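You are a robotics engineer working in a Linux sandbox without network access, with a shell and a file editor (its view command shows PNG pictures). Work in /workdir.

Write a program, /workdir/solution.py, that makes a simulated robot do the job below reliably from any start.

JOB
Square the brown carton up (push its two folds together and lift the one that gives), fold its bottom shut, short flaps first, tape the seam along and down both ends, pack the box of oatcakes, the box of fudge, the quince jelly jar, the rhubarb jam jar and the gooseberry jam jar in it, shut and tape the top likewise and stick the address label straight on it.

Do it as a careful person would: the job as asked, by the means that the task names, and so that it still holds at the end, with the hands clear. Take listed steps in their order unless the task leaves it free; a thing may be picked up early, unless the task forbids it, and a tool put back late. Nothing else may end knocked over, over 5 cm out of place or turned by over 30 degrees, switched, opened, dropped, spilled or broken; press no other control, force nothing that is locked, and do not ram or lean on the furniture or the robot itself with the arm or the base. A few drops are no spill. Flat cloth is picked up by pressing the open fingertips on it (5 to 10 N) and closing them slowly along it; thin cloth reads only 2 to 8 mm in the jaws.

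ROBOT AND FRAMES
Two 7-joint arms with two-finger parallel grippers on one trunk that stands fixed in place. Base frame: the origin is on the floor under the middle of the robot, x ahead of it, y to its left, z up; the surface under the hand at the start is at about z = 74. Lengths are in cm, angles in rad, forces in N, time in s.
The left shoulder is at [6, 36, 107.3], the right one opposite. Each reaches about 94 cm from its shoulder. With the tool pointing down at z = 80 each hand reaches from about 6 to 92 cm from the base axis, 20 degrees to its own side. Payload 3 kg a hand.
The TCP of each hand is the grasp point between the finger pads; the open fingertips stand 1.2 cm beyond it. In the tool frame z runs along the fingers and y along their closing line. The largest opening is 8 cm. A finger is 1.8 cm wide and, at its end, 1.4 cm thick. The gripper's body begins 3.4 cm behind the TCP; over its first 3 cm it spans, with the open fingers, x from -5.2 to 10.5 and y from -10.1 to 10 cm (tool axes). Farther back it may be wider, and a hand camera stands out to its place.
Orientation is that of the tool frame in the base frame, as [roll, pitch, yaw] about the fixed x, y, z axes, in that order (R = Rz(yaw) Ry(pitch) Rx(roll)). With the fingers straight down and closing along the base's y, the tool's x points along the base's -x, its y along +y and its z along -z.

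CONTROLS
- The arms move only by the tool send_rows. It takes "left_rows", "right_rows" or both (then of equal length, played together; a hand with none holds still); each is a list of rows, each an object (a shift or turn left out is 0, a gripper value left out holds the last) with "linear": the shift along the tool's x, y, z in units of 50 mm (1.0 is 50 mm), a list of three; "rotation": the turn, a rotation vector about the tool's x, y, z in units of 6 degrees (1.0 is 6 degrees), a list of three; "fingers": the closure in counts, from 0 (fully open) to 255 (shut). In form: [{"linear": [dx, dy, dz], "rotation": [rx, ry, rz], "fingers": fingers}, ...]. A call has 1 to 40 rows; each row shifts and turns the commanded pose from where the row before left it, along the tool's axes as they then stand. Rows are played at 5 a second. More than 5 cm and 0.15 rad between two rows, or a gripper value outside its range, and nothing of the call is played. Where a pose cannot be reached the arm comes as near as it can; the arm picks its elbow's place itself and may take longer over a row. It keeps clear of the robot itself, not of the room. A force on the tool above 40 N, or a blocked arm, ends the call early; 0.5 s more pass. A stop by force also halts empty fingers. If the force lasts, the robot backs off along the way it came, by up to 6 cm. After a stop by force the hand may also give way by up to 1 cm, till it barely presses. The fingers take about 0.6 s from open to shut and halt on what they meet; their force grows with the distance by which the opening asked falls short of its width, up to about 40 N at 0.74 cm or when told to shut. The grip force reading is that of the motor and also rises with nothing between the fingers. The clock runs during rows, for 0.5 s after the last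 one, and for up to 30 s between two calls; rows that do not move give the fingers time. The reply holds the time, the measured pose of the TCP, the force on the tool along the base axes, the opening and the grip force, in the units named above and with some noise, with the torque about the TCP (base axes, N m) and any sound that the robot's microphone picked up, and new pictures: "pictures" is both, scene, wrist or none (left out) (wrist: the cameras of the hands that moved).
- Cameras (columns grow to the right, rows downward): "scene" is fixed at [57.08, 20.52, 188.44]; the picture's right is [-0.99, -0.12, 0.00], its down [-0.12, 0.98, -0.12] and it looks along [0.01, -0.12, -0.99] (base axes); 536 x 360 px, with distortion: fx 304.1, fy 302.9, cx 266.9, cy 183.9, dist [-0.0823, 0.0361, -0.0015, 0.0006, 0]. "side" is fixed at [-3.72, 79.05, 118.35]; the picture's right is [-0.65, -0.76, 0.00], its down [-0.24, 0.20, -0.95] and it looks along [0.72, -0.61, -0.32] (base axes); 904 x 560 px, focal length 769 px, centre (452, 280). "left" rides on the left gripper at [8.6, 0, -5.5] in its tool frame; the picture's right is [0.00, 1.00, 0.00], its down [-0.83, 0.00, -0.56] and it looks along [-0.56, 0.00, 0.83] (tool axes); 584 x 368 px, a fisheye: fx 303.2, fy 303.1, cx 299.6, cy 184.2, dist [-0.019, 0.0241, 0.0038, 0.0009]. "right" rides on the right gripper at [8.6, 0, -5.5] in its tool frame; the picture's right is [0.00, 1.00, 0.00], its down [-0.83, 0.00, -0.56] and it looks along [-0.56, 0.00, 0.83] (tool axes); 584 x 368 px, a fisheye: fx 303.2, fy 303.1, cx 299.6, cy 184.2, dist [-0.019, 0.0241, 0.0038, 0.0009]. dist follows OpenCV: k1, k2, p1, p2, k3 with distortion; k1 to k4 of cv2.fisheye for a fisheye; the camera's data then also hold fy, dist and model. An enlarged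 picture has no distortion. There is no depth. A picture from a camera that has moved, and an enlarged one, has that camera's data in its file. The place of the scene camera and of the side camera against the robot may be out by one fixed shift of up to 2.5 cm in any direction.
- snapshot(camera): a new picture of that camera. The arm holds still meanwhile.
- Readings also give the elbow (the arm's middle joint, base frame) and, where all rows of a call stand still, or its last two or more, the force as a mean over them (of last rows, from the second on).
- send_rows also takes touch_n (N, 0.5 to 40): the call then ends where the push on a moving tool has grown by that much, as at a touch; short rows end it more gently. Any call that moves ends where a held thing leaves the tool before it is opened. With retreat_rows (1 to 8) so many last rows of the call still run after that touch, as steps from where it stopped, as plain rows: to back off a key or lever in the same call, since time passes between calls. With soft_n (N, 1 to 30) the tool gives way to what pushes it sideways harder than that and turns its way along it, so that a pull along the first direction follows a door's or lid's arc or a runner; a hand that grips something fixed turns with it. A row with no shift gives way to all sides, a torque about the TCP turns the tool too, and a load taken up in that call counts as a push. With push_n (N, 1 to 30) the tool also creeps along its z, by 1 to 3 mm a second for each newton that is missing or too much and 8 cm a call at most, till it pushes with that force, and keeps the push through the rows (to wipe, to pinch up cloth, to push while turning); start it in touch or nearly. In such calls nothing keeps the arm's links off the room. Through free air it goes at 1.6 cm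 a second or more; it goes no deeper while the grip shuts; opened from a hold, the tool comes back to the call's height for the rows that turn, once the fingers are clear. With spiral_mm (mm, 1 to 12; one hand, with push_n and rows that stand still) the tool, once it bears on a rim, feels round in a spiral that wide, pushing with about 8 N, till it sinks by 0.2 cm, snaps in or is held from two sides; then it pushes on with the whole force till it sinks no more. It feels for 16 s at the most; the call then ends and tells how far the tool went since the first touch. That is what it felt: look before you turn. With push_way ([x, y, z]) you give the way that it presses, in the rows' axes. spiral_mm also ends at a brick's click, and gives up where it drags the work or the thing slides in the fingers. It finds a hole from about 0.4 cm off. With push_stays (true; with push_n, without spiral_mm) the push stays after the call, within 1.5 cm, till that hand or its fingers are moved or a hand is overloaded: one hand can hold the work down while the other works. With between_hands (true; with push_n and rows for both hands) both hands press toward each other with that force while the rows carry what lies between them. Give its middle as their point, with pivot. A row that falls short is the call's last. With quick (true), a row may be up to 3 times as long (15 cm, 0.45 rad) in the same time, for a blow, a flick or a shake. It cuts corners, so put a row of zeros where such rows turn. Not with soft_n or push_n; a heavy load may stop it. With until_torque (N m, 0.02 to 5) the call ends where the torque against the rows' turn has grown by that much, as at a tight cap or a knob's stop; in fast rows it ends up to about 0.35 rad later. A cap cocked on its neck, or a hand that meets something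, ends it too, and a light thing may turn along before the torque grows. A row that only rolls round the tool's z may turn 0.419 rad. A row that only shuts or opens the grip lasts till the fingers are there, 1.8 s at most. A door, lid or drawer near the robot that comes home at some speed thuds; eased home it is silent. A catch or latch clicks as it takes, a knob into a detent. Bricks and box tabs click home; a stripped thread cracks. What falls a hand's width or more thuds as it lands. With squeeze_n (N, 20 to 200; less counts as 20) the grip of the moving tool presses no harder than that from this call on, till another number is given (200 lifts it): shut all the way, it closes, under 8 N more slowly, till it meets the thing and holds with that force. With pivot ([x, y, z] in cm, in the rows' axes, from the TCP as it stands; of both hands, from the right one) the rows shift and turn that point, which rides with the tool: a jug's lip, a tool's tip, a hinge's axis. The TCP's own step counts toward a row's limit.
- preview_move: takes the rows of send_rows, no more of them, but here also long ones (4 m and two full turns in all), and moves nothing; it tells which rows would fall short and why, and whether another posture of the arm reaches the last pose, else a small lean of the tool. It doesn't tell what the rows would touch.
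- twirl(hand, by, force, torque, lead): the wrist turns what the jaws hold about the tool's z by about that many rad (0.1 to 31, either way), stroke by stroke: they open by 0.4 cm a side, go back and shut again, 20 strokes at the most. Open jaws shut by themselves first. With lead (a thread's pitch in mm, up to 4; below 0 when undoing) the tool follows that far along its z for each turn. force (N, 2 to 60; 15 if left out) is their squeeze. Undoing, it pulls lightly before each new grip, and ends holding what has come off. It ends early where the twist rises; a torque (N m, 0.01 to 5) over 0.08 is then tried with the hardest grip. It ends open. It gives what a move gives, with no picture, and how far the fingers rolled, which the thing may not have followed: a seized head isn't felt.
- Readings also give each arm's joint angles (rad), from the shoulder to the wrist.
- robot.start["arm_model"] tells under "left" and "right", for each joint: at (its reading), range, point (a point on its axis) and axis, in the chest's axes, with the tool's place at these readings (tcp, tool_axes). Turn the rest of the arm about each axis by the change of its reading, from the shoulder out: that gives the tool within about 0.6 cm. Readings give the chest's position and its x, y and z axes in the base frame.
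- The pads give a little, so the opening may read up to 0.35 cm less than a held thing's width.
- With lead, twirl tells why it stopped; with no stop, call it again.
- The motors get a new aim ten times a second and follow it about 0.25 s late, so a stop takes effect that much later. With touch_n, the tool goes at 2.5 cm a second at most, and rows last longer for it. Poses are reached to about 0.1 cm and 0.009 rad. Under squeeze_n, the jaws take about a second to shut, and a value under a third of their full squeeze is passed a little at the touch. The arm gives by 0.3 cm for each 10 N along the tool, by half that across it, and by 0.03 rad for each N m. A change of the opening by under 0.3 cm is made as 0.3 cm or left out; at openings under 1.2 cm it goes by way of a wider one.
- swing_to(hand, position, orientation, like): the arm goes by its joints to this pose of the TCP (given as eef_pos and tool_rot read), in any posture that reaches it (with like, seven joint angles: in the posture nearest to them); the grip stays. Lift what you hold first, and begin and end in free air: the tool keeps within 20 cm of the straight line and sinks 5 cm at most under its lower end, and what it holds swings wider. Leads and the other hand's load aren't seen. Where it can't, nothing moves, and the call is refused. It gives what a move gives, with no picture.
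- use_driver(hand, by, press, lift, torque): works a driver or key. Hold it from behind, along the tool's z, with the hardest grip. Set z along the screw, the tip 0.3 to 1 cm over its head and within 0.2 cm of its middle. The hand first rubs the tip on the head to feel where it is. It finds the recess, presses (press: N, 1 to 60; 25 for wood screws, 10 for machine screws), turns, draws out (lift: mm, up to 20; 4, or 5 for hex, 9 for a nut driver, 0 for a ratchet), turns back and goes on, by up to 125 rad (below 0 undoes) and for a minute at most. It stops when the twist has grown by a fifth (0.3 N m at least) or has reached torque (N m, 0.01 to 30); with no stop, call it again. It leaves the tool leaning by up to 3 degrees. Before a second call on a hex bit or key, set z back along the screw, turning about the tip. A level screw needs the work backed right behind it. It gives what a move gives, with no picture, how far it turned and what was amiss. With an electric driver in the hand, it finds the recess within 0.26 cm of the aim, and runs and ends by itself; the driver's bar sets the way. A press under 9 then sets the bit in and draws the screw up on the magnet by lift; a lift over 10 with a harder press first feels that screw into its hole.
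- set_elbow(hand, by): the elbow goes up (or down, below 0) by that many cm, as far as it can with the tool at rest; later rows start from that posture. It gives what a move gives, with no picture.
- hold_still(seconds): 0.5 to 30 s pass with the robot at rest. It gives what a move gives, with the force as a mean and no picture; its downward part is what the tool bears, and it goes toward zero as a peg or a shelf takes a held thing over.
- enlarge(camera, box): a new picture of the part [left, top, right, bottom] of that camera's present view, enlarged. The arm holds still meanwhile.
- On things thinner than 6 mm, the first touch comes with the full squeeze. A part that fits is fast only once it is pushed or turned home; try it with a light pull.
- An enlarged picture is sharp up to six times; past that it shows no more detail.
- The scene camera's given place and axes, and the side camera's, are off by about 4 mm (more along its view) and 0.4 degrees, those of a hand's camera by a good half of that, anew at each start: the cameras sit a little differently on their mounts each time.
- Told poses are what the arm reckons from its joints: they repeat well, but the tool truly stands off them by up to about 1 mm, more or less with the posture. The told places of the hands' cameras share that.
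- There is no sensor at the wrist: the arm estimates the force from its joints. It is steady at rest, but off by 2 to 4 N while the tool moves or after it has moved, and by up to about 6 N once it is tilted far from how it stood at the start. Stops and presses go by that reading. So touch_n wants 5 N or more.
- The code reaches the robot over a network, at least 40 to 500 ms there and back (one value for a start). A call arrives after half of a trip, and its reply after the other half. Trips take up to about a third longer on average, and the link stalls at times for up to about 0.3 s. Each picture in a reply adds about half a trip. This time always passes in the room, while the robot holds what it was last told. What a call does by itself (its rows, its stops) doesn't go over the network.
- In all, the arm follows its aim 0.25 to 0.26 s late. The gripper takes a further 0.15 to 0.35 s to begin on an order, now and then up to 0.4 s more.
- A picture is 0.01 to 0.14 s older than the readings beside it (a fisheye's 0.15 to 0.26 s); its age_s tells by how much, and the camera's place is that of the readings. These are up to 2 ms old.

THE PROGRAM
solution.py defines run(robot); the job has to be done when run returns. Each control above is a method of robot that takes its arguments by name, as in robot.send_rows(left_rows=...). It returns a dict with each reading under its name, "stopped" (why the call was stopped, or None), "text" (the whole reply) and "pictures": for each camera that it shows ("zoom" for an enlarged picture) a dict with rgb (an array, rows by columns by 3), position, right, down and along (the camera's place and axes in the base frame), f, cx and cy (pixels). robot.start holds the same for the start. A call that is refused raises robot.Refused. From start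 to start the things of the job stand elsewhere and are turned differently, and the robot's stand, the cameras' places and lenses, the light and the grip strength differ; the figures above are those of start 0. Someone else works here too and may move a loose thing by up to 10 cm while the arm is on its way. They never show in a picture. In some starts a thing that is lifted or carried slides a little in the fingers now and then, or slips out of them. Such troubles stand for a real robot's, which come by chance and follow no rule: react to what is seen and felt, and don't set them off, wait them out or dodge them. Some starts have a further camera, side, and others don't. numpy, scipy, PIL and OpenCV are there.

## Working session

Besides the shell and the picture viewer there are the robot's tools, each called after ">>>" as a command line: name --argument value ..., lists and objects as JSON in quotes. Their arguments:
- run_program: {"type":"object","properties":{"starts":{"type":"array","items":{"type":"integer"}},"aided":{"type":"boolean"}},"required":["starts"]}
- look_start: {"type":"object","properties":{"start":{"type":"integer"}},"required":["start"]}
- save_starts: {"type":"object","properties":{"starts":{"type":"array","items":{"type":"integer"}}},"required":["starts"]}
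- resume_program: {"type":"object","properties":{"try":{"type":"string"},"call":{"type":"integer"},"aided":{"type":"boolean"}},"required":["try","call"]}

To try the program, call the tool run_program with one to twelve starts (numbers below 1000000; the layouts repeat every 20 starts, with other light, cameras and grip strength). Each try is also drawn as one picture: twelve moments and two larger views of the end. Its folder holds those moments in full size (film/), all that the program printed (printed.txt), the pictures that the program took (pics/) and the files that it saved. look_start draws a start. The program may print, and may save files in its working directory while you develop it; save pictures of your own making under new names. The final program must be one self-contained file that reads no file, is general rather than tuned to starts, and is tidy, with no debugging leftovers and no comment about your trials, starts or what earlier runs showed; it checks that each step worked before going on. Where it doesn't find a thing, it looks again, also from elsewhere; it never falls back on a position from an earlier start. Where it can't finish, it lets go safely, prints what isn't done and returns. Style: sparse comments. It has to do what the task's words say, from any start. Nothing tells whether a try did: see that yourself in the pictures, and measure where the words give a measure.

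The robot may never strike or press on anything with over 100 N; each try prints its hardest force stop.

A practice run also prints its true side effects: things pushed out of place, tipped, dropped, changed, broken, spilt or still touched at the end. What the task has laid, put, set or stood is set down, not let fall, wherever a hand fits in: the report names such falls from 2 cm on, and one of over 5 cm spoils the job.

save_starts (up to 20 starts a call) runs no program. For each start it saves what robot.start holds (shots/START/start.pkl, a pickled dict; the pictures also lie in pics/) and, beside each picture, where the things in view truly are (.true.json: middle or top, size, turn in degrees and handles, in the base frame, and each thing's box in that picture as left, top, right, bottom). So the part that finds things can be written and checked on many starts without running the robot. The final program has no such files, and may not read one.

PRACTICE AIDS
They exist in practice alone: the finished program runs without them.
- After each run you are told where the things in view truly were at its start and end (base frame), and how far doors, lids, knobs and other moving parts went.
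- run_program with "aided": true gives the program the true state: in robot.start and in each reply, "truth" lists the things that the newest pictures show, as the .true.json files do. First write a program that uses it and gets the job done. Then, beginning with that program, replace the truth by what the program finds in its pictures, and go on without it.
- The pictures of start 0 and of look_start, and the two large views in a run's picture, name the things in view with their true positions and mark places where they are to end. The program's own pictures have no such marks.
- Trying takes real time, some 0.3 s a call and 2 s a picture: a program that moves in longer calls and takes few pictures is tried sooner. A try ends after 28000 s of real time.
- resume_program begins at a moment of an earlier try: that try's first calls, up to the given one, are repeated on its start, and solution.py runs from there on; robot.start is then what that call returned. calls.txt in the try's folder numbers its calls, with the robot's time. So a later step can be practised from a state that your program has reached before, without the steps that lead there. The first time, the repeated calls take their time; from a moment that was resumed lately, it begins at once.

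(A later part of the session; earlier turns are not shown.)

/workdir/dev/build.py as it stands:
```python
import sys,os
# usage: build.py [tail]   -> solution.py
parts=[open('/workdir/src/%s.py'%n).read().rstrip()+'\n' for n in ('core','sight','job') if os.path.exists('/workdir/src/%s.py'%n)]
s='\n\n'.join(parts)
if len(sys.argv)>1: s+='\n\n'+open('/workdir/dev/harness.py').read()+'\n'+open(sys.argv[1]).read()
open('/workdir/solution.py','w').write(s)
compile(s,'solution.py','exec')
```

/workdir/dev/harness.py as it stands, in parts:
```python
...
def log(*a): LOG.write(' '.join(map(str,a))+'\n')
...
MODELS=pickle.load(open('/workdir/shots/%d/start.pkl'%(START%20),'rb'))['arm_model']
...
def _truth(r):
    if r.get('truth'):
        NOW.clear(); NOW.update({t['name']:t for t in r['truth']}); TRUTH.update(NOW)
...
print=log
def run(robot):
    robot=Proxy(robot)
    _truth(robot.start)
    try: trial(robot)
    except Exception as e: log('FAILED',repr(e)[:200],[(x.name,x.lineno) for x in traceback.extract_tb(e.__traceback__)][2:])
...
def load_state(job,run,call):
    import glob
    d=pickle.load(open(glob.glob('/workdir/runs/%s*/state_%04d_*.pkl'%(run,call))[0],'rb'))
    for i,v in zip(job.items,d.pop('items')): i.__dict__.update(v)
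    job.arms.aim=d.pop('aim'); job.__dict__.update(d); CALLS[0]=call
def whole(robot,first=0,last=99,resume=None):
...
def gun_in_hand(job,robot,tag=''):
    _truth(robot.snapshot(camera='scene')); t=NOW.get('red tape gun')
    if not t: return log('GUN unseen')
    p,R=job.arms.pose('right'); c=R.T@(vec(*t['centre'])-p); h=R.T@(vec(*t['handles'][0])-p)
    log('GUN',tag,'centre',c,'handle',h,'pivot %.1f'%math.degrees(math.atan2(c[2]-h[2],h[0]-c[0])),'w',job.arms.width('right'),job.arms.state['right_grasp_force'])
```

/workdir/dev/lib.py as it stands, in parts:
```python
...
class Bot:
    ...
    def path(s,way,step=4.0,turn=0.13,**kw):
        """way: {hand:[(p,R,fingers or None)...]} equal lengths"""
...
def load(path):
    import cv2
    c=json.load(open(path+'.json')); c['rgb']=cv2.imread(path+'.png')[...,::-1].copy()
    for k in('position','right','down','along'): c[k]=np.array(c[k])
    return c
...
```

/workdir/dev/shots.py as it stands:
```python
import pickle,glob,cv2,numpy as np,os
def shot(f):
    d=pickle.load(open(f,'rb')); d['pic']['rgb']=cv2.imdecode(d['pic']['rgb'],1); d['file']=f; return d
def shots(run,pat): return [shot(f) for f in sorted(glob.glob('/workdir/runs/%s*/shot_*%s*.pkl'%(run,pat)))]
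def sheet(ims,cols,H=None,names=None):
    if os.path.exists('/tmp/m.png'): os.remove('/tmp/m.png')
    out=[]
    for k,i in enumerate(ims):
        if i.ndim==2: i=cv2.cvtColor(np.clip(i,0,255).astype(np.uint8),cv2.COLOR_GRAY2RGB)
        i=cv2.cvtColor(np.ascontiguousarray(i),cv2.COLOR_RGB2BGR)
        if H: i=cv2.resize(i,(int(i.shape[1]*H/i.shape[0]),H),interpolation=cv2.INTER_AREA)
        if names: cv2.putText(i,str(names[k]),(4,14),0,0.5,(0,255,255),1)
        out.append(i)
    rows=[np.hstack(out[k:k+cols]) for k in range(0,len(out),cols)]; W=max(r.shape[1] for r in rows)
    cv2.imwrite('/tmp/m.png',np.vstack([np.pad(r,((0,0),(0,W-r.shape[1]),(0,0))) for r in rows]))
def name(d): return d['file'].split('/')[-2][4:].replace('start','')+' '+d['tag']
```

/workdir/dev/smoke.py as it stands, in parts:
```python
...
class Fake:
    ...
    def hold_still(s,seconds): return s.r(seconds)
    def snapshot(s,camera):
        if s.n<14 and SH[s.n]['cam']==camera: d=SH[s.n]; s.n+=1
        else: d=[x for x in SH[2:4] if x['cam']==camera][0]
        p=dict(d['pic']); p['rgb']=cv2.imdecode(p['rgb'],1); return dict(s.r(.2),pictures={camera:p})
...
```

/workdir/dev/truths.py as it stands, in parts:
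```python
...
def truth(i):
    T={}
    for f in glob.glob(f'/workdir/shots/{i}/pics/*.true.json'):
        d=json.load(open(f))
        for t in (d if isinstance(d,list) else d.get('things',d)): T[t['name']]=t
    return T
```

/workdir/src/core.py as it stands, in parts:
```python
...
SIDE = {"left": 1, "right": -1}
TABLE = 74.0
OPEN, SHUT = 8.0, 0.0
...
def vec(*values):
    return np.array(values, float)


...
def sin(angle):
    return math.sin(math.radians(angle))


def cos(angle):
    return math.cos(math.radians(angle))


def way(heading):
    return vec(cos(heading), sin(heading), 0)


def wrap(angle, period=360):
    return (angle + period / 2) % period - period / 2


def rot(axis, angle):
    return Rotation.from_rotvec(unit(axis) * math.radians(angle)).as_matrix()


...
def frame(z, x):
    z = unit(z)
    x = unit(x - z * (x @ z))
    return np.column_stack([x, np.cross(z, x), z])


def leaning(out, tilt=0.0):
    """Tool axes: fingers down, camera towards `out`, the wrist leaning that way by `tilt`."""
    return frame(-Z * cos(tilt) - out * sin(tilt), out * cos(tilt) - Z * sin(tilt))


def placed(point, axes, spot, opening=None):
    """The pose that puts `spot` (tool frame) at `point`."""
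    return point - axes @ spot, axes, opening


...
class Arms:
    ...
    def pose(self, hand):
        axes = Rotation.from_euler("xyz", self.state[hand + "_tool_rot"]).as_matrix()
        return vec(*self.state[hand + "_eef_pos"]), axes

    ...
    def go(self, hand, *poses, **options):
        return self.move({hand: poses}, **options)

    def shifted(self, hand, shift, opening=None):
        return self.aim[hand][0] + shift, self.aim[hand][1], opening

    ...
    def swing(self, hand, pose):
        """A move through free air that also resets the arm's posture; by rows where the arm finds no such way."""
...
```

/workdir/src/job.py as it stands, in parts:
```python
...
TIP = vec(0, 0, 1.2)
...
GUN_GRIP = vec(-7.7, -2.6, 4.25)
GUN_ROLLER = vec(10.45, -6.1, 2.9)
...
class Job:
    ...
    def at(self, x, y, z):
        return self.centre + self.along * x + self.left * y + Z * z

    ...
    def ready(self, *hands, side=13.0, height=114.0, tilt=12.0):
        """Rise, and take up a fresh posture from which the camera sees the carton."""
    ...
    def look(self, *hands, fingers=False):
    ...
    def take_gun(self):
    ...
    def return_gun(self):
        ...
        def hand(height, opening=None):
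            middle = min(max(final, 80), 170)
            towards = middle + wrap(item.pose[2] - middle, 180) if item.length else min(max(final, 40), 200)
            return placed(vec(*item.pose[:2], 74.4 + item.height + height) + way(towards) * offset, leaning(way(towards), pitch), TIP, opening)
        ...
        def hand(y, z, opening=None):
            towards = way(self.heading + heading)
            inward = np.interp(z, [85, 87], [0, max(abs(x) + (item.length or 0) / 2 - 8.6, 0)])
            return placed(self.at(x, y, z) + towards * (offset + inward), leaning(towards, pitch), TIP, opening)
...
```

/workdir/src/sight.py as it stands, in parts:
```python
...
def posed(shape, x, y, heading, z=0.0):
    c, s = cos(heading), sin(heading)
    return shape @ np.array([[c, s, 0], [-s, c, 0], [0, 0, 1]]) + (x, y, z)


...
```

```bash
cd /workdir
cat > /tmp/t.py <<'E'
def tr(job,robot):
    _truth(robot.snapshot(camera='scene')); return NOW
def pose_of(t): return t and (t['centre'],t['yaw'],t['tilt'])
def trial(robot):
    job=whole(robot,0,3); arms=job.arms; VERBOSE[0]=False
    T=lambda: arms.state['time_s']
    # carton carried by its flap
    grip = vec(-9.3, -7 * cos(job.corner), 7 * sin(job.corner) + 0.17)
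    def hold(middle, heading, pitch, back=0, opening=None):
        turn = rot(Z, heading) @ rot(Y, pitch)
        return middle + turn @ (grip - X * back), turn @ frame(X, -Y), opening
    middle, heading = job.at(0, 0, TABLE + 0.35 + 7 * sin(job.corner)), job.heading
    arms.swing("left", (job.at(0, 30, 114), leaning(job.left, 20)))
    arms.swing("right", hold(middle + Z * 18, heading, 35, 5))
    arms.go("right", hold(middle + Z * 8, heading, 0, 5.5, 4.2), hold(middle, heading, 0, 5.5, 4.2))
    arms.go("right", hold(middle, heading, 0, 0, 4.2), step=1.5)
    try:
        for k in range(6):
            arms.grip('right',SHUT); t0=T()
            arms.go("right", hold(middle+Z*8, heading, 0), step=2)
            arms.go("right", *[hold(middle+Z*8, heading, p) for p in (20,40,60,80,60,40,20,0)],hold(middle+Z*1, heading, 0), step=2)
            arms.go("right", hold(middle, heading, 0), step=0.5)
            log('CARTON',k,pose_of(tr(job,robot).get('brown carton')))
            arms.grip('right',4.2); robot.hold_still(seconds=1)
    except Slip as e:
        robot.hold_still(seconds=2); log('SLIP carton dt %.1f'%(T()-t0),arms.pose('right')[0],pose_of(tr(job,robot).get('brown carton')))
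    arms.go('right',arms.shifted('right',-X*7,OPEN),arms.shifted('right',-X*7+Z*15,OPEN)); job.ready('right',side=25)
    job.ready('left',side=28); truth=dict(tr(job,robot))
    for k in range(20):
        item=job.items[k%5]; t=truth.get(item.name)
        if not t or t['tilt']>5: continue
        towards=125+wrap(item.pose[2]-125,180) if item.length else 120
        if item.length: towards=125+wrap(t['yaw']+(0 if t['size'][0]>t['size'][1] else 90)-125,180)
        top=vec(*t['centre'][:2],t['foot_top_z'][1]); hand=lambda h,o=None,d=0: placed(top+Z*h+d,leaning(way(towards)),TIP,o)
        arms.go('left',hand(20,6.2),hand(1.5)); arms.go('left',hand(-min(item.height-4.35,1.45)),step=1)
        w=arms.grip('left',SHUT,squeeze_n=20); t0=T()
        try:
            arms.go('left',hand(17.5),step=3); robot.hold_still(seconds=2); arms.go('left',hand(17.5,d=-Y*10),hand(17.5),step=3); arms.go('left',hand(3),step=2.5)
            n=tr(job,robot).get(item.name); p,R=arms.pose('left')
            log('ITEM',item.name,'w %.1f'%w,n and (R.T@(vec(*n['centre'])-p),n['tilt']))
            arms.go('left',hand(-1.5),step=.5,touch_n=6)
        except Slip as e:
            log('SLIP',item.name,'dt %.1f'%(T()-t0),arms.pose('left')[0],'from',top); robot.hold_still(seconds=3)
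            job.look('left',fingers=True)
        arms.grip('left',6.2,squeeze_n=200); arms.go('left',hand(20)); arms.go('left',(job.at(0, 15, 114), leaning(job.left, 0),None))
        truth.update(tr(job,robot)); n=truth[item.name]
        if n['tilt']>2 or np.linalg.norm(vec(*n['centre'][:2])-top[:2])>1: log('  now',pose_of(n))
    for k in range(6):
        try:
            job.take_gun(); t0=T(); job.look('right',fingers=True); gun_in_hand(job,robot,'lifted')
            roller = leaning(-X).T @ (GUN_ROLLER - GUN_GRIP)
            arms.swing('right',placed(job.at(10,-20,96), rot(job.left, -10) @ frame(job.left, Z), roller))
            robot.hold_still(seconds=8); job.look('right',fingers=True); gun_in_hand(job,robot,'upright')
            job.return_gun()
        except Slip as e:
            robot.hold_still(seconds=2); f=[x.name for x in traceback.extract_tb(e.__traceback__)][1:3]
            log('SLIP gun',f,'dt %.1f'%(T()-t0),arms.pose('right')[0]); arms.go('right',arms.shifted('right',Z*max(0,104-arms.aim['right'][0][2]),OPEN)); job.look('right')
            n=tr(job,robot).get('red tape gun'); log('  now',pose_of(n))
            if not n or n['tilt']>5: break
    log('=== END')
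E
python3 dev/build.py /tmp/t.py; python3 - <<'E'
import json
t=json.load(open('/workdir/shots/10/pics/000_scene.true.json'))
for x in (t if isinstance(t,list) else t['things']):
    if 'carton' not in x['name']: print({k:v for k,v in x.items() if k!='box'})
E
```

```text
{'name': 'box of oatcakes', 'centre': [65.4, 41.2, 77.4], 'size': [10.0, 4.0, 6.0], 'yaw': -73.0, 'tilt': 0, 'foot_top_z': [74.4, 80.4]}
{'name': 'box of fudge', 'centre': [59.1, 31.9, 77.1], 'size': [4.0, 7.5, 5.5], 'yaw': -73.0, 'tilt': 0, 'foot_top_z': [74.4, 79.9]}
{'name': 'quince jelly jar', 'centre': [46.0, 37.8, 77.5], 'size': [4.8, 4.8, 6.2], 'yaw': -73.0, 'tilt': 0, 'foot_top_z': [74.4, 80.6]}
{'name': 'rhubarb jam jar', 'centre': [49.7, 29.5, 77.5], 'size': [4.8, 4.8, 6.2], 'yaw': -73.0, 'tilt': 0, 'foot_top_z': [74.4, 80.6]}
{'name': 'gooseberry jam jar', 'centre': [54.6, 40.5, 77.5], 'size': [4.8, 4.8, 6.2], 'yaw': -73.0, 'tilt': 0, 'foot_top_z': [74.4, 80.6]}
{'name': 'address label', 'centre': [55.2, -48.4, 81.5], 'size': [7.6, 11.4, 0.0], 'yaw': -92.0, 'tilt': 0, 'foot_top_z': [81.4, 81.6]}
{'name': 'preserves tray', 'centre': [56.4, 36.4, 74.5], 'size': [19.0, 28.0, 1.1], 'yaw': -73.0, 'tilt': 0, 'foot_top_z': [74.0, 75.1]}
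```

>>> run_program --starts '[10,15,20,30]' --aided true

```text
start 10: the program ran to its end; ended at 761 s after 417 calls; force stops 1, the hardest at 40 N; side effects: none; picture: runs/060_start10/film.png
truly, at the start (base frame, cm): brown carton middle [50.5, -1.3, 74.2], turned -94.0 degrees; box of oatcakes middle [65.4, 41.2, 77.4], turned -73.0 degrees; brown carton inside top [46.3, -1.0, 81.3], turned -94.0 degrees; box of fudge middle [59.1, 31.9, 77.1], turned -73.0 degrees; quince jelly jar middle [46.0, 37.8, 77.5], turned -73.0 degrees; rhubarb jam jar middle [49.7, 29.5, 77.5], turned -73.0 degrees; gooseberry jam jar middle [54.6, 40.5, 77.5], turned -73.0 degrees; address label middle [55.2, -48.4, 81.5], turned -92.0 degrees; preserves tray middle [56.4, 36.4, 74.5], turned -73.0 degrees; brown carton left bottom flap middle [42.7, 2.3, 74.8], turned to 0.0 degrees (shut 90.0, open 0.0); brown carton front bottom flap middle [42.1, -0.7, 74.2], turned to 0.0 degrees (shut 90.0, open 0.0); brown carton back bottom flap middle [41.1, -14.6, 75.1], turned to 0.0 degrees (shut 90.0, open 0.0); brown carton left wall middle [50.7, 1.7, 74.8], turned to 2.0 degrees (shut 90.0, open 0.0); brown carton back wall middle [49.5, -15.2, 75.1], turned to 178.0 degrees (shut 90.0, open 0.0); brown carton right bottom flap middle [41.3, -17.7, 74.4], turned to -0.0 degrees (shut 90.0, open 0.0); brown carton left top flap middle [58.6, 1.1, 74.8], turned to 0.0 degrees (shut 90.0, open 0.0)
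truly, at the end (base frame, cm): brown carton middle [51.4, -0.5, 74.2], turned -106.0 degrees; box of oatcakes middle [65.3, 41.1, 77.4], turned -73.0 degrees; brown carton inside top [47.3, 0.6, 81.3], turned -106.0 degrees; box of fudge middle [59.1, 32.1, 77.1], turned -73.0 degrees; quince jelly jar middle [46.0, 37.8, 77.5], turned -70.0 degrees; rhubarb jam jar middle [49.7, 29.5, 77.5], turned -72.0 degrees; gooseberry jam jar middle [54.6, 40.3, 77.5], turned -72.0 degrees; address label middle [55.2, -48.4, 81.5], turned -92.0 degrees; red tape gun middle [56.7, -37.4, 76.9], turned 19.0 degrees; label feeder middle [57.7, -48.5, 77.7], turned -92.0 degrees; brown carton right top flap middle [55.7, -14.3, 81.1], turned to -0.0 degrees (shut 90.0, open 0.0); brown carton right wall middle [48.0, -12.1, 81.1], turned to 75.0 degrees (shut 90.0, open 0.0); brown carton back wall middle [50.3, -4.0, 88.1], turned to 105.0 degrees (shut 90.0, open 0.0); brown carton back bottom flap middle [42.3, -1.7, 88.0], turned to 0.4 degrees (shut 90.0, open 0.0); brown carton back top flap middle [58.4, -6.4, 88.1], turned to 0.0 degrees (shut 90.0, open 0.0); brown carton right bottom flap middle [40.3, -9.8, 81.1], turned to -0.0 degrees (shut 90.0, open 0.0)
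truly, parts that move: brown carton left bottom flap turns from 90 (shut) to 0 (open) degrees: 0 at the start, 0 to 0.3 on the way, 0.3 at the end; brown carton front bottom flap turns from 90 (shut) to 0 (open) degrees: 0 at the start, 0 to 0.1 on the way, 0.1 at the end; brown carton back bottom flap turns from 90 (shut) to 0 (open) degrees: 0 at the start, 0 to 1.2 on the way, 0.4 at the end; brown carton left wall turns from 90 (shut) to 0 (open) degrees: 2 at the start, 2 to 135 on the way, 75 at the end; brown carton back wall turns from 90 (shut) to 0 (open) degrees: 178 at the start, 45 to 178 on the way, 105 at the end; brown carton right bottom flap turns from 90 (shut) to 0 (open) degrees: -0 at the start, -0 to -0 on the way, -0 at the end; brown carton left top flap turns from 90 (shut) to 0 (open) degrees: 0 at the start, 0 to 0.1 on the way, 0.1 at the end; brown carton back top flap turns from 90 (shut) to 0 (open) degrees: 0 at the start, 0 to 0 on the way, 0 at the end

start 15: the program ran to its end; ended at 755 s after 362 calls; force stops 0; side effects: none; picture: runs/060_start15/film.png
truly, at the start (base frame, cm): brown carton middle [47.3, 6.9, 74.2], turned -103.0 degrees; box of oatcakes middle [63.6, 35.4, 77.4], turned -122.0 degrees; brown carton inside top [43.2, 7.8, 81.3], turned -103.0 degrees; box of fudge middle [52.5, 34.1, 77.1], turned -122.0 degrees; quince jelly jar middle [48.4, 47.8, 77.5], turned -122.0 degrees; rhubarb jam jar middle [44.5, 39.6, 77.5], turned -122.0 degrees; gooseberry jam jar middle [56.0, 43.0, 77.5], turned -122.0 degrees; address label middle [53.6, -46.0, 81.5], turned -87.0 degrees; carton leaflet middle [80.5, -3.3, 87.3], turned -90.0 degrees; brown carton front top flap middle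 [55.5, 4.9, 74.2], turned to 0.0 degrees (shut 90.0, open 0.0); brown carton back top flap middle [52.2, -8.7, 75.1], turned to 0.0 degrees (shut 90.0, open 0.0); brown carton left top flap middle [55.8, 8.0, 74.8], turned to 0.0 degrees (shut 90.0, open 0.0); brown carton back wall middle [44.1, -6.7, 75.1], turned to 178.0 degrees (shut 90.0, open 0.0); brown carton left wall middle [48.0, 9.8, 74.8], turned to 2.0 degrees (shut 90.0, open 0.0); preserves tray middle [54.1, 38.9, 74.5], turned -122.0 degrees; red tape gun middle [53.0, -30.9, 76.9], turned -3.0 degrees
truly, at the end (base frame, cm): brown carton middle [44.3, 5.1, 74.2], turned -98.0 degrees; box of oatcakes middle [63.5, 35.4, 77.4], turned -122.0 degrees; brown carton inside top [40.1, 5.8, 81.3], turned -98.0 degrees; box of fudge middle [52.7, 34.4, 77.1], turned -122.0 degrees; quince jelly jar middle [48.4, 47.7, 77.5], turned -123.0 degrees; rhubarb jam jar middle [44.5, 39.4, 77.5], turned -125.0 degrees; gooseberry jam jar middle [56.2, 42.9, 77.5], turned -123.0 degrees; address label middle [53.6, -46.0, 81.5], turned -87.0 degrees; brown carton back wall middle [43.8, 1.4, 88.0], turned to 105.5 degrees (shut 90.0, open 0.0); brown carton back top flap middle [52.1, 0.2, 88.0], turned to 0.1 degrees (shut 90.0, open 0.0); brown carton back bottom flap middle [35.5, 2.7, 88.0], turned to 0.5 degrees (shut 90.0, open 0.0); brown carton left wall middle [45.5, 13.4, 81.2], turned to 74.5 degrees (shut 90.0, open 0.0); brown carton left bottom flap middle [37.6, 14.5, 81.2], turned to 0.3 degrees (shut 90.0, open 0.0); brown carton left top flap middle [53.4, 12.2, 81.2], turned to 0.0 degrees (shut 90.0, open 0.0); brown carton right top flap middle [50.4, -8.0, 81.0], turned to 0.0 degrees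 (shut 90.0, open 0.0); brown carton right wall middle [42.5, -6.8, 81.1], turned to 74.5 degrees (shut 90.0, open 0.0)
truly, parts that move: brown carton front top flap turns from 90 (shut) to 0 (open) degrees: 0 at the start, 0 to 0.7 on the way, 0.7 at the end; brown carton back top flap turns from 90 (shut) to 0 (open) degrees: 0 at the start, 0 to 0.1 on the way, 0.1 at the end; brown carton left top flap turns from 90 (shut) to 0 (open) degrees: 0 at the start, 0 to 0 on the way, 0 at the end; brown carton back wall turns from 90 (shut) to 0 (open) degrees: 178 at the start, 45 to 178 on the way, 105.5 at the end; brown carton left wall turns from 90 (shut) to 0 (open) degrees: 2 at the start, 2 to 135 on the way, 74.5 at the end; brown carton left bottom flap turns from 90 (shut) to 0 (open) degrees: 0 at the start, 0 to 0.3 on the way, 0.3 at the end; brown carton front bottom flap turns from 90 (shut) to 0 (open) degrees: 0 at the start, 0 to 0.1 on the way, 0.1 at the end; brown carton right top flap turns from 90 (shut) to 0 (open) degrees: -0 at the start, -0 to -0 on the way, 0 at the end

start 20: the program ran to its end; ended at 872 s after 463 calls; force stops 0; side effects: none; picture: runs/060_start20/film.png
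truly, at the start (base frame, cm): brown carton middle [63.1, 11.4, 74.2], turned -83.0 degrees; box of oatcakes middle [69.7, 50.8, 77.4], turned -41.0 degrees; brown carton inside top [58.9, 10.9, 81.3], turned -83.0 degrees; box of fudge middle [69.3, 39.6, 77.1], turned -41.0 degrees; quince jelly jar middle [55.1, 37.6, 77.5], turned -41.0 degrees; rhubarb jam jar middle [62.6, 32.5, 77.5], turned -41.0 degrees; gooseberry jam jar middle [61.0, 44.4, 77.5], turned -41.0 degrees; address label middle [59.2, -40.1, 81.5], turned -104.0 degrees; brown carton back bottom flap middle [56.6, -3.5, 75.1], turned to 0.0 degrees (shut 90.0, open 0.0); brown carton right bottom flap middle [57.4, -6.5, 74.4], turned to -0.0 degrees (shut 90.0, open 0.0); brown carton back wall middle [64.9, -2.4, 75.1], turned to 178.0 degrees (shut 90.0, open 0.0); brown carton right wall middle [65.3, -5.5, 74.4], turned to 2.0 degrees (shut 90.0, open 0.0); red tape gun middle [60.2, -25.6, 76.9], turned 0.0 degrees; brown carton right top flap middle [73.2, -4.4, 74.4], turned to -0.0 degrees (shut 90.0, open 0.0); brown carton back top flap middle [73.2, -1.4, 75.1], turned to 0.0 degrees (shut 90.0, open 0.0); brown carton front bottom flap middle [54.8, 10.3, 74.2], turned to 0.0 degrees (shut 90.0, open 0.0)
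truly, at the end (base frame, cm): brown carton middle [57.4, 8.1, 74.2], turned -121.0 degrees; box of oatcakes middle [69.5, 50.7, 77.4], turned -41.0 degrees; brown carton inside top [53.8, 10.2, 81.3], turned -121.0 degrees; box of fudge middle [69.2, 39.8, 77.1], turned -41.0 degrees; quince jelly jar middle [54.8, 37.3, 77.5], turned -41.0 degrees; rhubarb jam jar middle [62.6, 32.6, 77.5], turned -41.0 degrees; gooseberry jam jar middle [60.7, 44.4, 77.5], turned -39.0 degrees; address label middle [59.2, -40.1, 81.5], turned -104.0 degrees; red tape gun middle [60.1, -25.3, 76.9], turned 0.0 degrees; label feeder middle [61.7, -40.7, 77.7], turned -104.0 degrees; brown carton back wall middle [55.6, 5.0, 88.1], turned to 104.9 degrees (shut 90.0, open 0.0); brown carton right top flap middle [58.2, -6.3, 81.1], turned to -0.0 degrees (shut 90.0, open 0.0); brown carton back bottom flap middle [48.4, 9.3, 88.0], turned to 0.5 degrees (shut 90.0, open 0.0); brown carton back top flap middle [62.8, 0.7, 88.1], turned to 0.0 degrees (shut 90.0, open 0.0); brown carton left wall middle [61.7, 15.3, 81.2], turned to 75.1 degrees (shut 90.0, open 0.0); brown carton left bottom flap middle [54.8, 19.4, 81.2], turned to 0.4 degrees (shut 90.0, open 0.0)
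truly, parts that move: brown carton back bottom flap turns from 90 (shut) to 0 (open) degrees: 0 at the start, 0 to 1 on the way, 0.5 at the end; brown carton right bottom flap turns from 90 (shut) to 0 (open) degrees: -0 at the start, -0.1 to -0 on the way, -0.1 at the end; brown carton back wall turns from 90 (shut) to 0 (open) degrees: 178 at the start, 45 to 178 on the way, 104.9 at the end; brown carton right wall turns from 90 (shut) to 0 (open) degrees: 2 at the start, 2 to 135 on the way, 75.1 at the end; brown carton right top flap turns from 90 (shut) to 0 (open) degrees: -0 at the start, -0 to -0 on the way, -0 at the end; brown carton back top flap turns from 90 (shut) to 0 (open) degrees: 0 at the start, 0 to 0 on the way, 0 at the end; brown carton front bottom flap turns from 90 (shut) to 0 (open) degrees: 0 at the start, 0 to 0.2 on the way, 0.2 at the end; brown carton left wall turns from 90 (shut) to 0 (open) degrees: 2 at the start, 2 to 135 on the way, 75.1 at the end

start 30: the program ran to its end; ended at 900 s after 454 calls; force stops 0; side effects: none; picture: runs/060_start30/film.png
truly, at the start (base frame, cm): brown carton middle [50.5, -1.3, 74.2], turned -94.0 degrees; box of oatcakes middle [65.4, 41.2, 77.4], turned -73.0 degrees; brown carton inside top [46.3, -1.0, 81.3], turned -94.0 degrees; box of fudge middle [59.1, 31.9, 77.1], turned -73.0 degrees; quince jelly jar middle [46.0, 37.8, 77.5], turned -73.0 degrees; rhubarb jam jar middle [49.7, 29.5, 77.5], turned -73.0 degrees; gooseberry jam jar middle [54.6, 40.5, 77.5], turned -73.0 degrees; address label middle [55.2, -48.4, 81.5], turned -92.0 degrees; brown carton back top flap middle [57.8, -15.8, 75.1], turned to 0.0 degrees (shut 90.0, open 0.0);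 brown carton back wall middle [49.5, -15.2, 75.1], turned to 178.0 degrees (shut 90.0, open 0.0); preserves tray middle [56.4, 36.4, 74.5], turned -73.0 degrees; brown carton back bottom flap middle [41.1, -14.6, 75.1], turned to 0.0 degrees (shut 90.0, open 0.0); brown carton front top flap middle [58.8, -1.9, 74.2], turned to 0.0 degrees (shut 90.0, open 0.0); brown carton right bottom flap middle [41.3, -17.7, 74.4], turned to -0.0 degrees (shut 90.0, open 0.0); brown carton left top flap middle [58.6, 1.1, 74.8], turned to 0.0 degrees (shut 90.0, open 0.0); brown carton left wall middle [50.7, 1.7, 74.8], turned to 2.0 degrees (shut 90.0, open 0.0)
truly, at the end (base frame, cm): brown carton middle [50.2, -0.4, 74.2], turned -106.0 degrees; box of oatcakes middle [65.3, 40.9, 77.4], turned -73.0 degrees; brown carton inside top [46.2, 0.8, 81.3], turned -106.0 degrees; box of fudge middle [59.1, 31.9, 77.1], turned -73.0 degrees; quince jelly jar middle [45.9, 37.7, 77.5], turned -72.0 degrees; rhubarb jam jar middle [49.8, 29.6, 77.5], turned -72.0 degrees; gooseberry jam jar middle [54.7, 40.3, 77.5], turned -72.0 degrees; address label middle [55.2, -48.4, 81.5], turned -92.0 degrees; red tape gun middle [57.7, -34.3, 76.9], turned 0.0 degrees; label feeder middle [57.7, -48.5, 77.7], turned -92.0 degrees; brown carton back wall middle [49.2, -3.7, 88.1], turned to 104.3 degrees (shut 90.0, open 0.0); brown carton right top flap middle [54.5, -14.0, 81.1], turned to -0.0 degrees (shut 90.0, open 0.0); brown carton back bottom flap middle [41.2, -1.3, 88.1], turned to 0.6 degrees (shut 90.0, open 0.0); brown carton back top flap middle [57.3, -6.0, 88.1], turned to 0.0 degrees (shut 90.0, open 0.0); brown carton left wall middle [52.6, 7.7, 81.2], turned to 75.7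 degrees (shut 90.0, open 0.0); brown carton left bottom flap middle [44.9, 10.0, 81.2], turned to 0.2 degrees (shut 90.0, open 0.0)
truly, parts that move: brown carton back top flap turns from 90 (shut) to 0 (open) degrees: 0 at the start, 0 to 0 on the way, 0 at the end; brown carton back wall turns from 90 (shut) to 0 (open) degrees: 178 at the start, 45 to 178 on the way, 104.3 at the end; brown carton back bottom flap turns from 90 (shut) to 0 (open) degrees: 0 at the start, 0 to 1.2 on the way, 0.6 at the end; brown carton front top flap turns from 90 (shut) to 0 (open) degrees: 0 at the start, 0 to 0.7 on the way, 0.7 at the end; brown carton right bottom flap turns from 90 (shut) to 0 (open) degrees: -0 at the start, -0 to -0 on the way, -0 at the end; brown carton left top flap turns from 90 (shut) to 0 (open) degrees: 0 at the start, 0 to 0.2 on the way, 0.2 at the end; brown carton left wall turns from 90 (shut) to 0 (open) degrees: 2 at the start, 2 to 135 on the way, 75.7 at the end; brown carton right top flap turns from 90 (shut) to 0 (open) degrees: -0 at the start, -0 to -0 on the way, -0 at the end
```

```bash
cd /workdir; for d in runs/060_*; do echo "--- $d"; grep -E "SLIP|  now|^GUN|FAILED|CARTON 5" $d/log.txt | cut -c1-170; grep -E "^ITEM" $d/log.txt | awk '{print $NF}' | tr '\n' ' '; echo; done
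```

```text
--- runs/060_start10
CARTON 5 ([51.4, -0.5, 74.3], -106.0, 1)
GUN lifted centre [-4.14  1.75  1.31] handle [5.24 0.07 1.29] pivot 0.2 w 2.18 42.7
GUN upright centre [-4.44  1.67  1.31] handle [ 4.9  -0.03  1.37] pivot -0.4 w 2.18 42.6
GUN lifted centre [-4.31  1.82  1.46] handle [5.07 0.1  1.47] pivot -0.1 w 2.18 43.5
GUN upright centre [-4.23  1.66  1.49] handle [ 5.11 -0.04  1.54] pivot -0.3 w 2.18 43.4
GUN lifted centre [-3.98  1.82  1.23] handle [5.29 0.08 1.21] pivot 0.1 w 2.18 43.3
GUN upright centre [-3.95  1.74  1.34] handle [5.39 0.09 1.32] pivot 0.2 w 2.18 43.0
SLIP gun ['take_gun', 'go'] dt 31.2 [ 53.28 -35.41  89.81]
  now ([56.7, -37.4, 76.9], 19.0, 0)
FAILED Trouble('stopped in row 2 (right hand): the force on the tool passed its limit at 40 N (the readings are from after the stop); the commanded pose is now the measur
0) 0) 1) 0) 0) 0) 0) 0) 0) 0) 0) 0) 0) 0) 0) 0) 0) 0) 0) 0) 
--- runs/060_start15
CARTON 5 ([44.3, 5.1, 74.2], -98.0, 1)
SLIP rhubarb jam jar dt 2.3 [44.51 39.54 93.5 ] from [44.5 39.6 80.6]
GUN lifted centre [-3.95  1.66  1.29] handle [ 5.37 -0.01  1.34] pivot -0.3 w 2.2 39.0
SLIP gun ['swing'] dt 4.5 [ 52.51 -17.74 114.38]
  now None
0) 0) 0) 0) 0) 0) 0) 0) 0) 0) 0) 0) 0) 0) 0) 0) 0) 0) 0) 
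--- runs/060_start20
CARTON 5 None
GUN lifted centre [-4.27  1.76  1.9 ] handle [5.02 0.01 0.78] pivot 6.9 w 2.2 25.9
GUN upright centre [-4.16  1.8   1.9 ] handle [5.09 0.01 0.76] pivot 7.0 w 2.2 26.3
GUN lifted centre [-4.16  1.75  1.42] handle [5.12 0.   1.32] pivot 0.6 w 2.2 26.0
GUN upright centre [-4.13  1.76  1.47] handle [5.22 0.06 1.31] pivot 1.0 w 2.2 25.5
GUN lifted centre [-3.59  1.67  2.15] handle [5.51 0.03 0.08] pivot 12.8 w 2.2 26.3
GUN upright centre [-3.64  1.73  2.29] handle [ 5.51 -0.02  0.03] pivot 13.8 w 2.2 26.1
GUN lifted centre [-3.86  1.72  1.99] handle [ 5.44 -0.03  0.78] pivot 7.4 w 2.2 25.7
GUN upright centre [-3.85  1.78  1.92] handle [ 5.4  -0.03  0.83] pivot 6.7 w 2.2 26.1
GUN lifted centre [-3.98  1.68  1.94] handle [ 5.34 -0.04  0.69] pivot 7.7 w 2.2 26.0
GUN upright centre [-3.93  1.77  1.94] handle [ 5.32 -0.01  0.61] pivot 8.2 w 2.2 26.4
GUN lifted centre [-4.01  1.69  1.29] handle [5.38 0.03 1.27] pivot 0.1 w 2.2 26.4
GUN upright centre [-3.89  1.77  1.46] handle [5.45 0.04 1.28] pivot 1.1 w 2.2 25.9
0) 0) 0) 0) 0) 0) 0) 0) 0) 1) 0) 0) 0) 0) 0) 0) 0) 0) 0) 0) 
--- runs/060_start30
CARTON 5 ([50.2, -0.4, 74.3], -106.0, 1)
GUN lifted centre [-3.39  1.74  2.79] handle [ 5.35  0.05 -0.73] pivot 22.0 w 2.18 22.7
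GUN upright centre [-3.32  1.69  2.92] handle [ 5.41  0.03 -0.61] pivot 22.0 w 2.18 23.0
GUN lifted centre [-3.2   1.73  2.65] handle [ 5.43  0.01 -0.88] pivot 22.2 w 2.18 23.3
GUN upright centre [-3.13  1.71  2.84] handle [ 5.38  0.04 -0.9 ] pivot 23.8 w 2.18 23.1
GUN lifted centre [-3.52  1.78  2.34] handle [ 5.43 -0.01 -0.18] pivot 15.7 w 2.18 23.5
GUN upright centre [-3.49  1.73  2.49] handle [ 5.53  0.1  -0.13] pivot 16.2 w 2.18 23.2
GUN lifted centre [-3.2   1.7   2.87] handle [ 5.42  0.01 -0.66] pivot 22.3 w 2.18 23.0
GUN upright centre [-3.23  1.74  2.91] handle [ 5.41 -0.05 -0.73] pivot 22.9 w 2.18 22.6
GUN lifted centre [-3.3  1.7  2.9] handle [ 5.34 -0.03 -0.79] pivot 23.1 w 2.21 22.6
GUN upright centre [-3.22  1.73  3.14] handle [ 5.3  0.  -0.8] pivot 24.9 w 2.18 23.2
GUN lifted centre [-3.44  1.77  3.02] handle [ 5.16 -0.   -0.84] pivot 24.2 w 2.18 22.5
GUN upright centre [-3.35  1.72  3.02] handle [ 5.19 -0.01 -0.81] pivot 24.1 w 2.18 23.2
0) 0) 0) 0) 0) 0) 0) 0) 0) 0) 0) 0) 1) 0) 0) 0) 0) 0) 0) 0) 
```

```bash
cd /workdir
python3 - <<'E'
import sys; sys.path.insert(0,'dev')
from shots import *
S=shots('060_start30','take_gun')[:1]+shots('060_start30','trial_right')[:2]+shots('060_start10','trial_right')[:2]+shots('060_start15','trial_right')[-1:]
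sheet([s['pic']['rgb'] for s in S],2,names=[name(s) for s in S])
E
```

```text
(no output)
```

View /tmp/m.png

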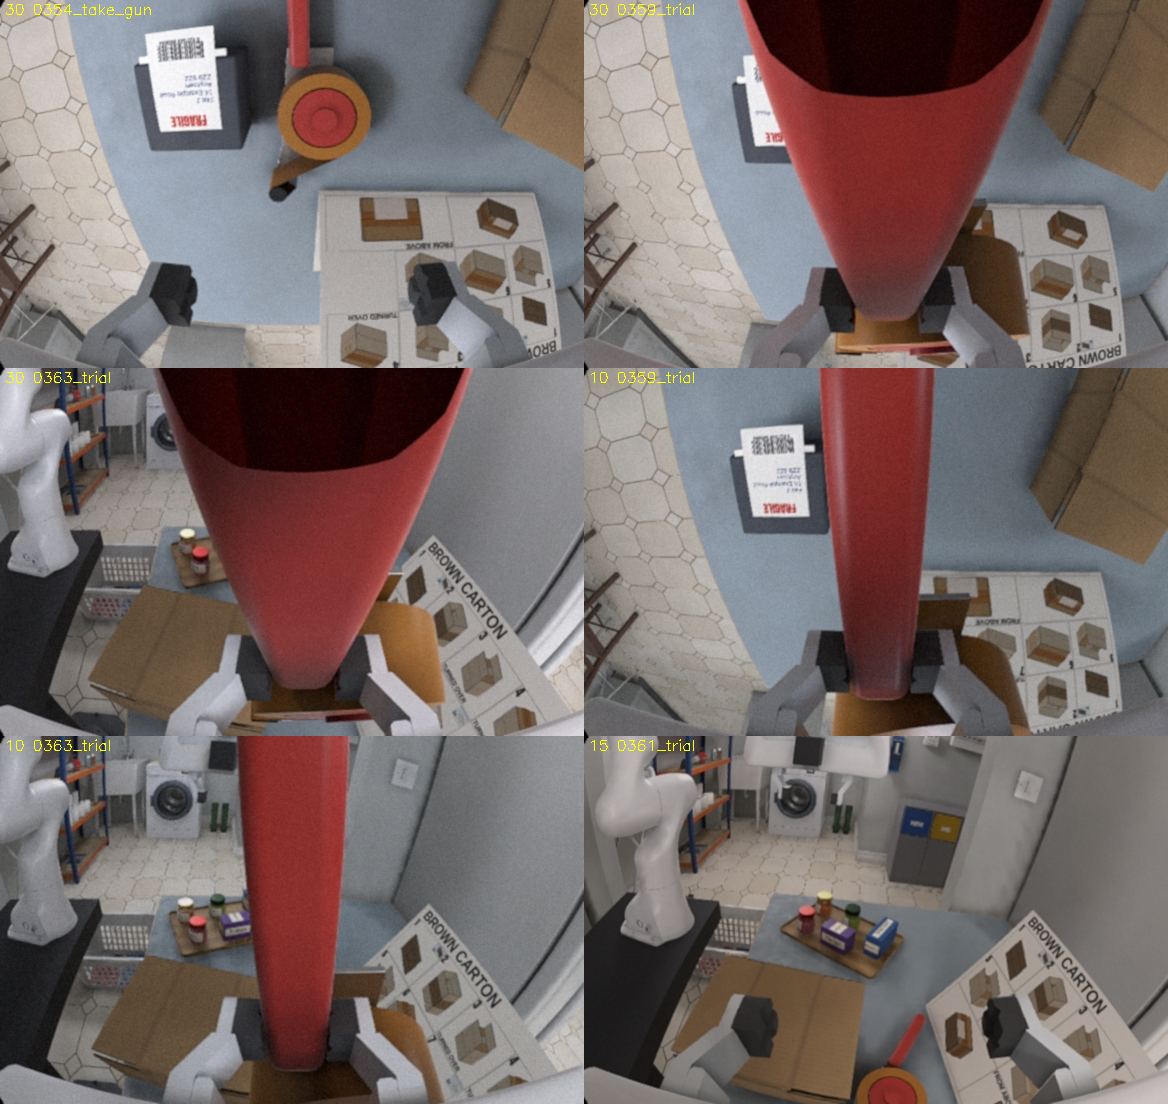

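```bash
cd /workdir; grep -n "" runs/060_start30/calls.txt | sed -n 350,356p | cut -c1-150; ls runs/060_start30/*.pkl | grep state; cat > /tmp/t.py <<'E'
def trial(robot):
    job=JOB[0]=Job(robot,MODELS); load_state(job,'060_start30',int(sorted(f for f in os.listdir('/workdir/runs/060_start30') if f.endswith('_end.pkl'))[0][6:10])); arms=job.arms; VERBOSE[0]=False
    arms.aim={h:arms.pose(h) for h in SIDE}
    def gun():
        _truth(robot.snapshot(camera='scene')); t=NOW['red tape gun']; return vec(*(vec(*t['centre'])+rot(Z,t['yaw'])@vec(3.7,1.0,0))[:2],t['yaw'])
    def hand(g,x,z,h=0,o=None,pitch=0): return posed(vec(x,-2.6,z),*g,TABLE+h), leaning(-way(g[2]),pitch), o
    away=(vec(45,-22,108),leaning(-X),OPEN)
    arms.swing('right',away); g=gun(); log(g)
    arms.go('right',hand(g,-7.7,4.25,10,4.8),hand(g,-7.7,4.25,0,4.8),step=2); arms.grip('right',SHUT)
    g2=g+(0,6,0); arms.go('right',hand(g,-7.7,4.25,.5),hand(g2,-7.7,4.25,.5),hand(g2,-7.7,4.25,0),step=1); arms.grip('right',4.8); arms.go('right',arms.shifted('right',Z*10),away)
    for x,z,pitch,step in [(-7.7,4.25,0,1),(-7.2,4.25,0,3),(-7.7,3.7,0,3),(-7.9,2.9,0,3),(-8.3,2.2,0,3),(-7.5,3.6,25,3),(-7.5,2.9,40,3),(-7.7,4.25,45,3)]:
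        g=gun(); H=lambda h,o=None: hand(g,x,z,h,o,pitch)
        arms.go('right',H(10,4.8),H(4,4.8))
        if arms.go('right',H(0,4.8),step=1,touch_n=10): log('touch',x,z,pitch,arms.pose('right')[0]); arms.go('right',H(10),away); continue
        arms.grip('right',SHUT); robot.hold_still(seconds=1)
        arms.go('right',H(20),step=step); gun_in_hand(job,robot,str((x,z,pitch,step)))
        arms.go('right',H(10),H(20),H(10),H(20),step=5); gun_in_hand(job,robot,'  shaken')
        arms.go('right',H(7)); arms.go('right',H(0),step=1); arms.grip('right',4.8); arms.go('right',H(10),away)
E
python3 dev/build.py /tmp/t.py
```

```text
350:350 686.2 s send_rows
351:351 689.3 s send_rows
352:352 689.4 s snapshot
353:353 692.1 s swing_to
354:354 692.3 s snapshot
355:355 694.4 s send_rows
356:356 697.0 s send_rows
runs/060_start30/state_0000_0.pkl
runs/060_start30/state_0008_1.pkl
runs/060_start30/state_0016_2.pkl
runs/060_start30/state_0041_end.pkl
```

>>> resume_program --try "060_start30" --call 352 --aided true

```text
start 30: the program ran to its end; ended at 693 s after 2 calls; force stops 0; side effects: none; picture: runs/061_start30/film.png
truly, at the start (base frame, cm): brown carton middle [50.5, -1.3, 74.2], turned -94.0 degrees; box of oatcakes middle [65.4, 41.2, 77.4], turned -73.0 degrees; brown carton inside top [46.3, -1.0, 81.3], turned -94.0 degrees; box of fudge middle [59.1, 31.9, 77.1], turned -73.0 degrees; quince jelly jar middle [46.0, 37.8, 77.5], turned -73.0 degrees; rhubarb jam jar middle [49.7, 29.5, 77.5], turned -73.0 degrees; gooseberry jam jar middle [54.6, 40.5, 77.5], turned -73.0 degrees; address label middle [55.2, -48.4, 81.5], turned -92.0 degrees; brown carton back top flap middle [57.8, -15.8, 75.1], turned to 0.0 degrees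 (shut 90.0, open 0.0); brown carton back wall middle [49.5, -15.2, 75.1], turned to 178.0 degrees (shut 90.0, open 0.0); preserves tray middle [56.4, 36.4, 74.5], turned -73.0 degrees; brown carton back bottom flap middle [41.1, -14.6, 75.1], turned to 0.0 degrees (shut 90.0, open 0.0); brown carton front top flap middle [58.8, -1.9, 74.2], turned to 0.0 degrees (shut 90.0, open 0.0); brown carton right bottom flap middle [41.3, -17.7, 74.4], turned to -0.0 degrees (shut 90.0, open 0.0); brown carton left top flap middle [58.6, 1.1, 74.8], turned to 0.0 degrees (shut 90.0, open 0.0); brown carton left wall middle [50.7, 1.7, 74.8], turned to 2.0 degrees (shut 90.0, open 0.0)
truly, at the end (base frame, cm): brown carton middle [50.2, -0.4, 74.2], turned -106.0 degrees; box of oatcakes middle [65.3, 40.9, 77.4], turned -73.0 degrees; brown carton inside top [46.2, 0.8, 81.3], turned -106.0 degrees; box of fudge middle [59.1, 31.9, 77.1], turned -73.0 degrees; quince jelly jar middle [45.9, 37.7, 77.5], turned -72.0 degrees; rhubarb jam jar middle [49.8, 29.6, 77.5], turned -72.0 degrees; gooseberry jam jar middle [54.7, 40.3, 77.5], turned -72.0 degrees; address label middle [55.2, -48.4, 81.5], turned -92.0 degrees; brown carton back wall middle [49.2, -3.7, 88.1], turned to 104.3 degrees (shut 90.0, open 0.0); brown carton back top flap middle [57.3, -6.0, 88.1], turned to 0.0 degrees (shut 90.0, open 0.0); brown carton right wall middle [46.8, -11.8, 81.1], turned to 75.7 degrees (shut 90.0, open 0.0); brown carton back bottom flap middle [41.2, -1.3, 88.1], turned to 0.6 degrees (shut 90.0, open 0.0); brown carton right top flap middle [54.5, -14.0, 81.1], turned to -0.0 degrees (shut 90.0, open 0.0); brown carton right bottom flap middle [39.2, -9.5, 81.1], turned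 to -0.0 degrees (shut 90.0, open 0.0); brown carton left wall middle [52.6, 7.7, 81.2], turned to 75.7 degrees (shut 90.0, open 0.0); brown carton left bottom flap middle [44.9, 10.0, 81.2], turned to 0.2 degrees (shut 90.0, open 0.0)
truly, parts that move: brown carton back top flap turns from 90 (shut) to 0 (open) degrees: 0 at the start, 0 to 0 on the way, 0 at the end; brown carton back wall turns from 90 (shut) to 0 (open) degrees: 178 at the start, 45 to 178 on the way, 104.3 at the end; brown carton back bottom flap turns from 90 (shut) to 0 (open) degrees: 0 at the start, 0 to 1.2 on the way, 0.6 at the end; brown carton front top flap turns from 90 (shut) to 0 (open) degrees: 0 at the start, 0 to 0.7 on the way, 0.7 at the end; brown carton right bottom flap turns from 90 (shut) to 0 (open) degrees: -0 at the start, -0 to -0 on the way, -0 at the end; brown carton left top flap turns from 90 (shut) to 0 (open) degrees: 0 at the start, 0 to 0.2 on the way, 0.2 at the end; brown carton left wall turns from 90 (shut) to 0 (open) degrees: 2 at the start, 2 to 135 on the way, 75.7 at the end; brown carton left bottom flap turns from 90 (shut) to 0 (open) degrees: 0 at the start, 0 to 0.2 on the way, 0.2 at the end
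```

```bash
cd /workdir; cat runs/061_start30/log.txt | cut -c1-250; cat runs/061_start30/calls.txt | tail -3
```

```text
FAILED KeyError('red tape gun') [('gun', 1277)]
352 689.4 s snapshot
353 692.6 s swing_to
354 692.8 s snapshot
```

```bash
cd /workdir; python3 - <<'E'
s=open('/tmp/t.py').read()
s=s.replace("_truth(robot.snapshot(camera='scene')); t=NOW['red tape gun']","_truth(robot.snapshot(camera='right')); t=NOW['red tape gun']").replace("away=(vec(45,-22,108)","away=(vec(58,-31,104)")
open('/tmp/t.py','w').write(s)
s=open('dev/harness.py').read()
s=s.replace("_truth(robot.snapshot(camera='scene')); t=NOW.get('red tape gun')","_truth(robot.snapshot(camera='right')); t=NOW.get('red tape gun')")
open('dev/harness.py','w').write(s)
E
python3 dev/build.py /tmp/t.py
```

```text
(no output)
```

>>> resume_program --try "060_start30" --call 352 --aided true

```text
start 30: the program ran to its end; ended at 851 s after 93 calls; force stops 0; side effects: none; picture: runs/062_start30/film.png
truly, at the start (base frame, cm): brown carton middle [50.5, -1.3, 74.2], turned -94.0 degrees; box of oatcakes middle [65.4, 41.2, 77.4], turned -73.0 degrees; brown carton inside top [46.3, -1.0, 81.3], turned -94.0 degrees; box of fudge middle [59.1, 31.9, 77.1], turned -73.0 degrees; quince jelly jar middle [46.0, 37.8, 77.5], turned -73.0 degrees; rhubarb jam jar middle [49.7, 29.5, 77.5], turned -73.0 degrees; gooseberry jam jar middle [54.6, 40.5, 77.5], turned -73.0 degrees; address label middle [55.2, -48.4, 81.5], turned -92.0 degrees; brown carton back top flap middle [57.8, -15.8, 75.1], turned to 0.0 degrees (shut 90.0, open 0.0); brown carton back wall middle [49.5, -15.2, 75.1], turned to 178.0 degrees (shut 90.0, open 0.0); preserves tray middle [56.4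, 36.4, 74.5], turned -73.0 degrees; brown carton back bottom flap middle [41.1, -14.6, 75.1], turned to 0.0 degrees (shut 90.0, open 0.0); brown carton front top flap middle [58.8, -1.9, 74.2], turned to 0.0 degrees (shut 90.0, open 0.0); brown carton right bottom flap middle [41.3, -17.7, 74.4], turned to -0.0 degrees (shut 90.0, open 0.0); brown carton left top flap middle [58.6, 1.1, 74.8], turned to 0.0 degrees (shut 90.0, open 0.0); brown carton left wall middle [50.7, 1.7, 74.8], turned to 2.0 degrees (shut 90.0, open 0.0)
truly, at the end (base frame, cm): brown carton middle [50.2, -0.4, 74.2], turned -106.0 degrees; box of oatcakes middle [65.3, 40.9, 77.4], turned -73.0 degrees; brown carton inside top [46.2, 0.8, 81.3], turned -106.0 degrees; box of fudge middle [59.1, 31.9, 77.1], turned -73.0 degrees; quince jelly jar middle [45.9, 37.7, 77.5], turned -72.0 degrees; rhubarb jam jar middle [49.8, 29.6, 77.5], turned -72.0 degrees; gooseberry jam jar middle [54.7, 40.3, 77.5], turned -72.0 degrees; address label middle [55.2, -48.4, 81.5], turned -92.0 degrees; red tape gun middle [58.4, -27.5, 76.9], turned 0.0 degrees; brown carton right top flap middle [54.5, -14.0, 81.1], turned to -0.0 degrees (shut 90.0, open 0.0); brown carton back top flap middle [57.3, -6.0, 88.1], turned to 0.0 degrees (shut 90.0, open 0.0); brown carton back wall middle [49.2, -3.7, 88.1], turned to 104.3 degrees (shut 90.0, open 0.0); label feeder middle [57.7, -48.5, 77.7], turned -92.0 degrees; brown carton right wall middle [46.8, -11.8, 81.1], turned to 75.7 degrees (shut 90.0, open 0.0); brown carton back bottom flap middle [41.2, -1.3, 88.1], turned to 0.6 degrees (shut 90.0, open 0.0); brown carton left wall middle [52.6, 7.7, 81.2], turned to 75.7 degrees (shut 90.0, open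 0.0)
truly, parts that move: brown carton back top flap turns from 90 (shut) to 0 (open) degrees: 0 at the start, 0 to 0 on the way, 0 at the end; brown carton back wall turns from 90 (shut) to 0 (open) degrees: 178 at the start, 104.3 to 178 on the way, 104.3 at the end; brown carton back bottom flap turns from 90 (shut) to 0 (open) degrees: 0 at the start, 0 to 0.6 on the way, 0.6 at the end; brown carton front top flap turns from 90 (shut) to 0 (open) degrees: 0 at the start, 0 to 0.7 on the way, 0.7 at the end; brown carton right bottom flap turns from 90 (shut) to 0 (open) degrees: -0 at the start, -0 to -0 on the way, -0 at the end; brown carton left top flap turns from 90 (shut) to 0 (open) degrees: 0 at the start, 0 to 0.2 on the way, 0.2 at the end; brown carton left wall turns from 90 (shut) to 0 (open) degrees: 2 at the start, 2 to 75.7 on the way, 75.7 at the end; brown carton left bottom flap turns from 90 (shut) to 0 (open) degrees: 0.2 at the start, 0.2 to 0.2 on the way, 0.2 at the end
```

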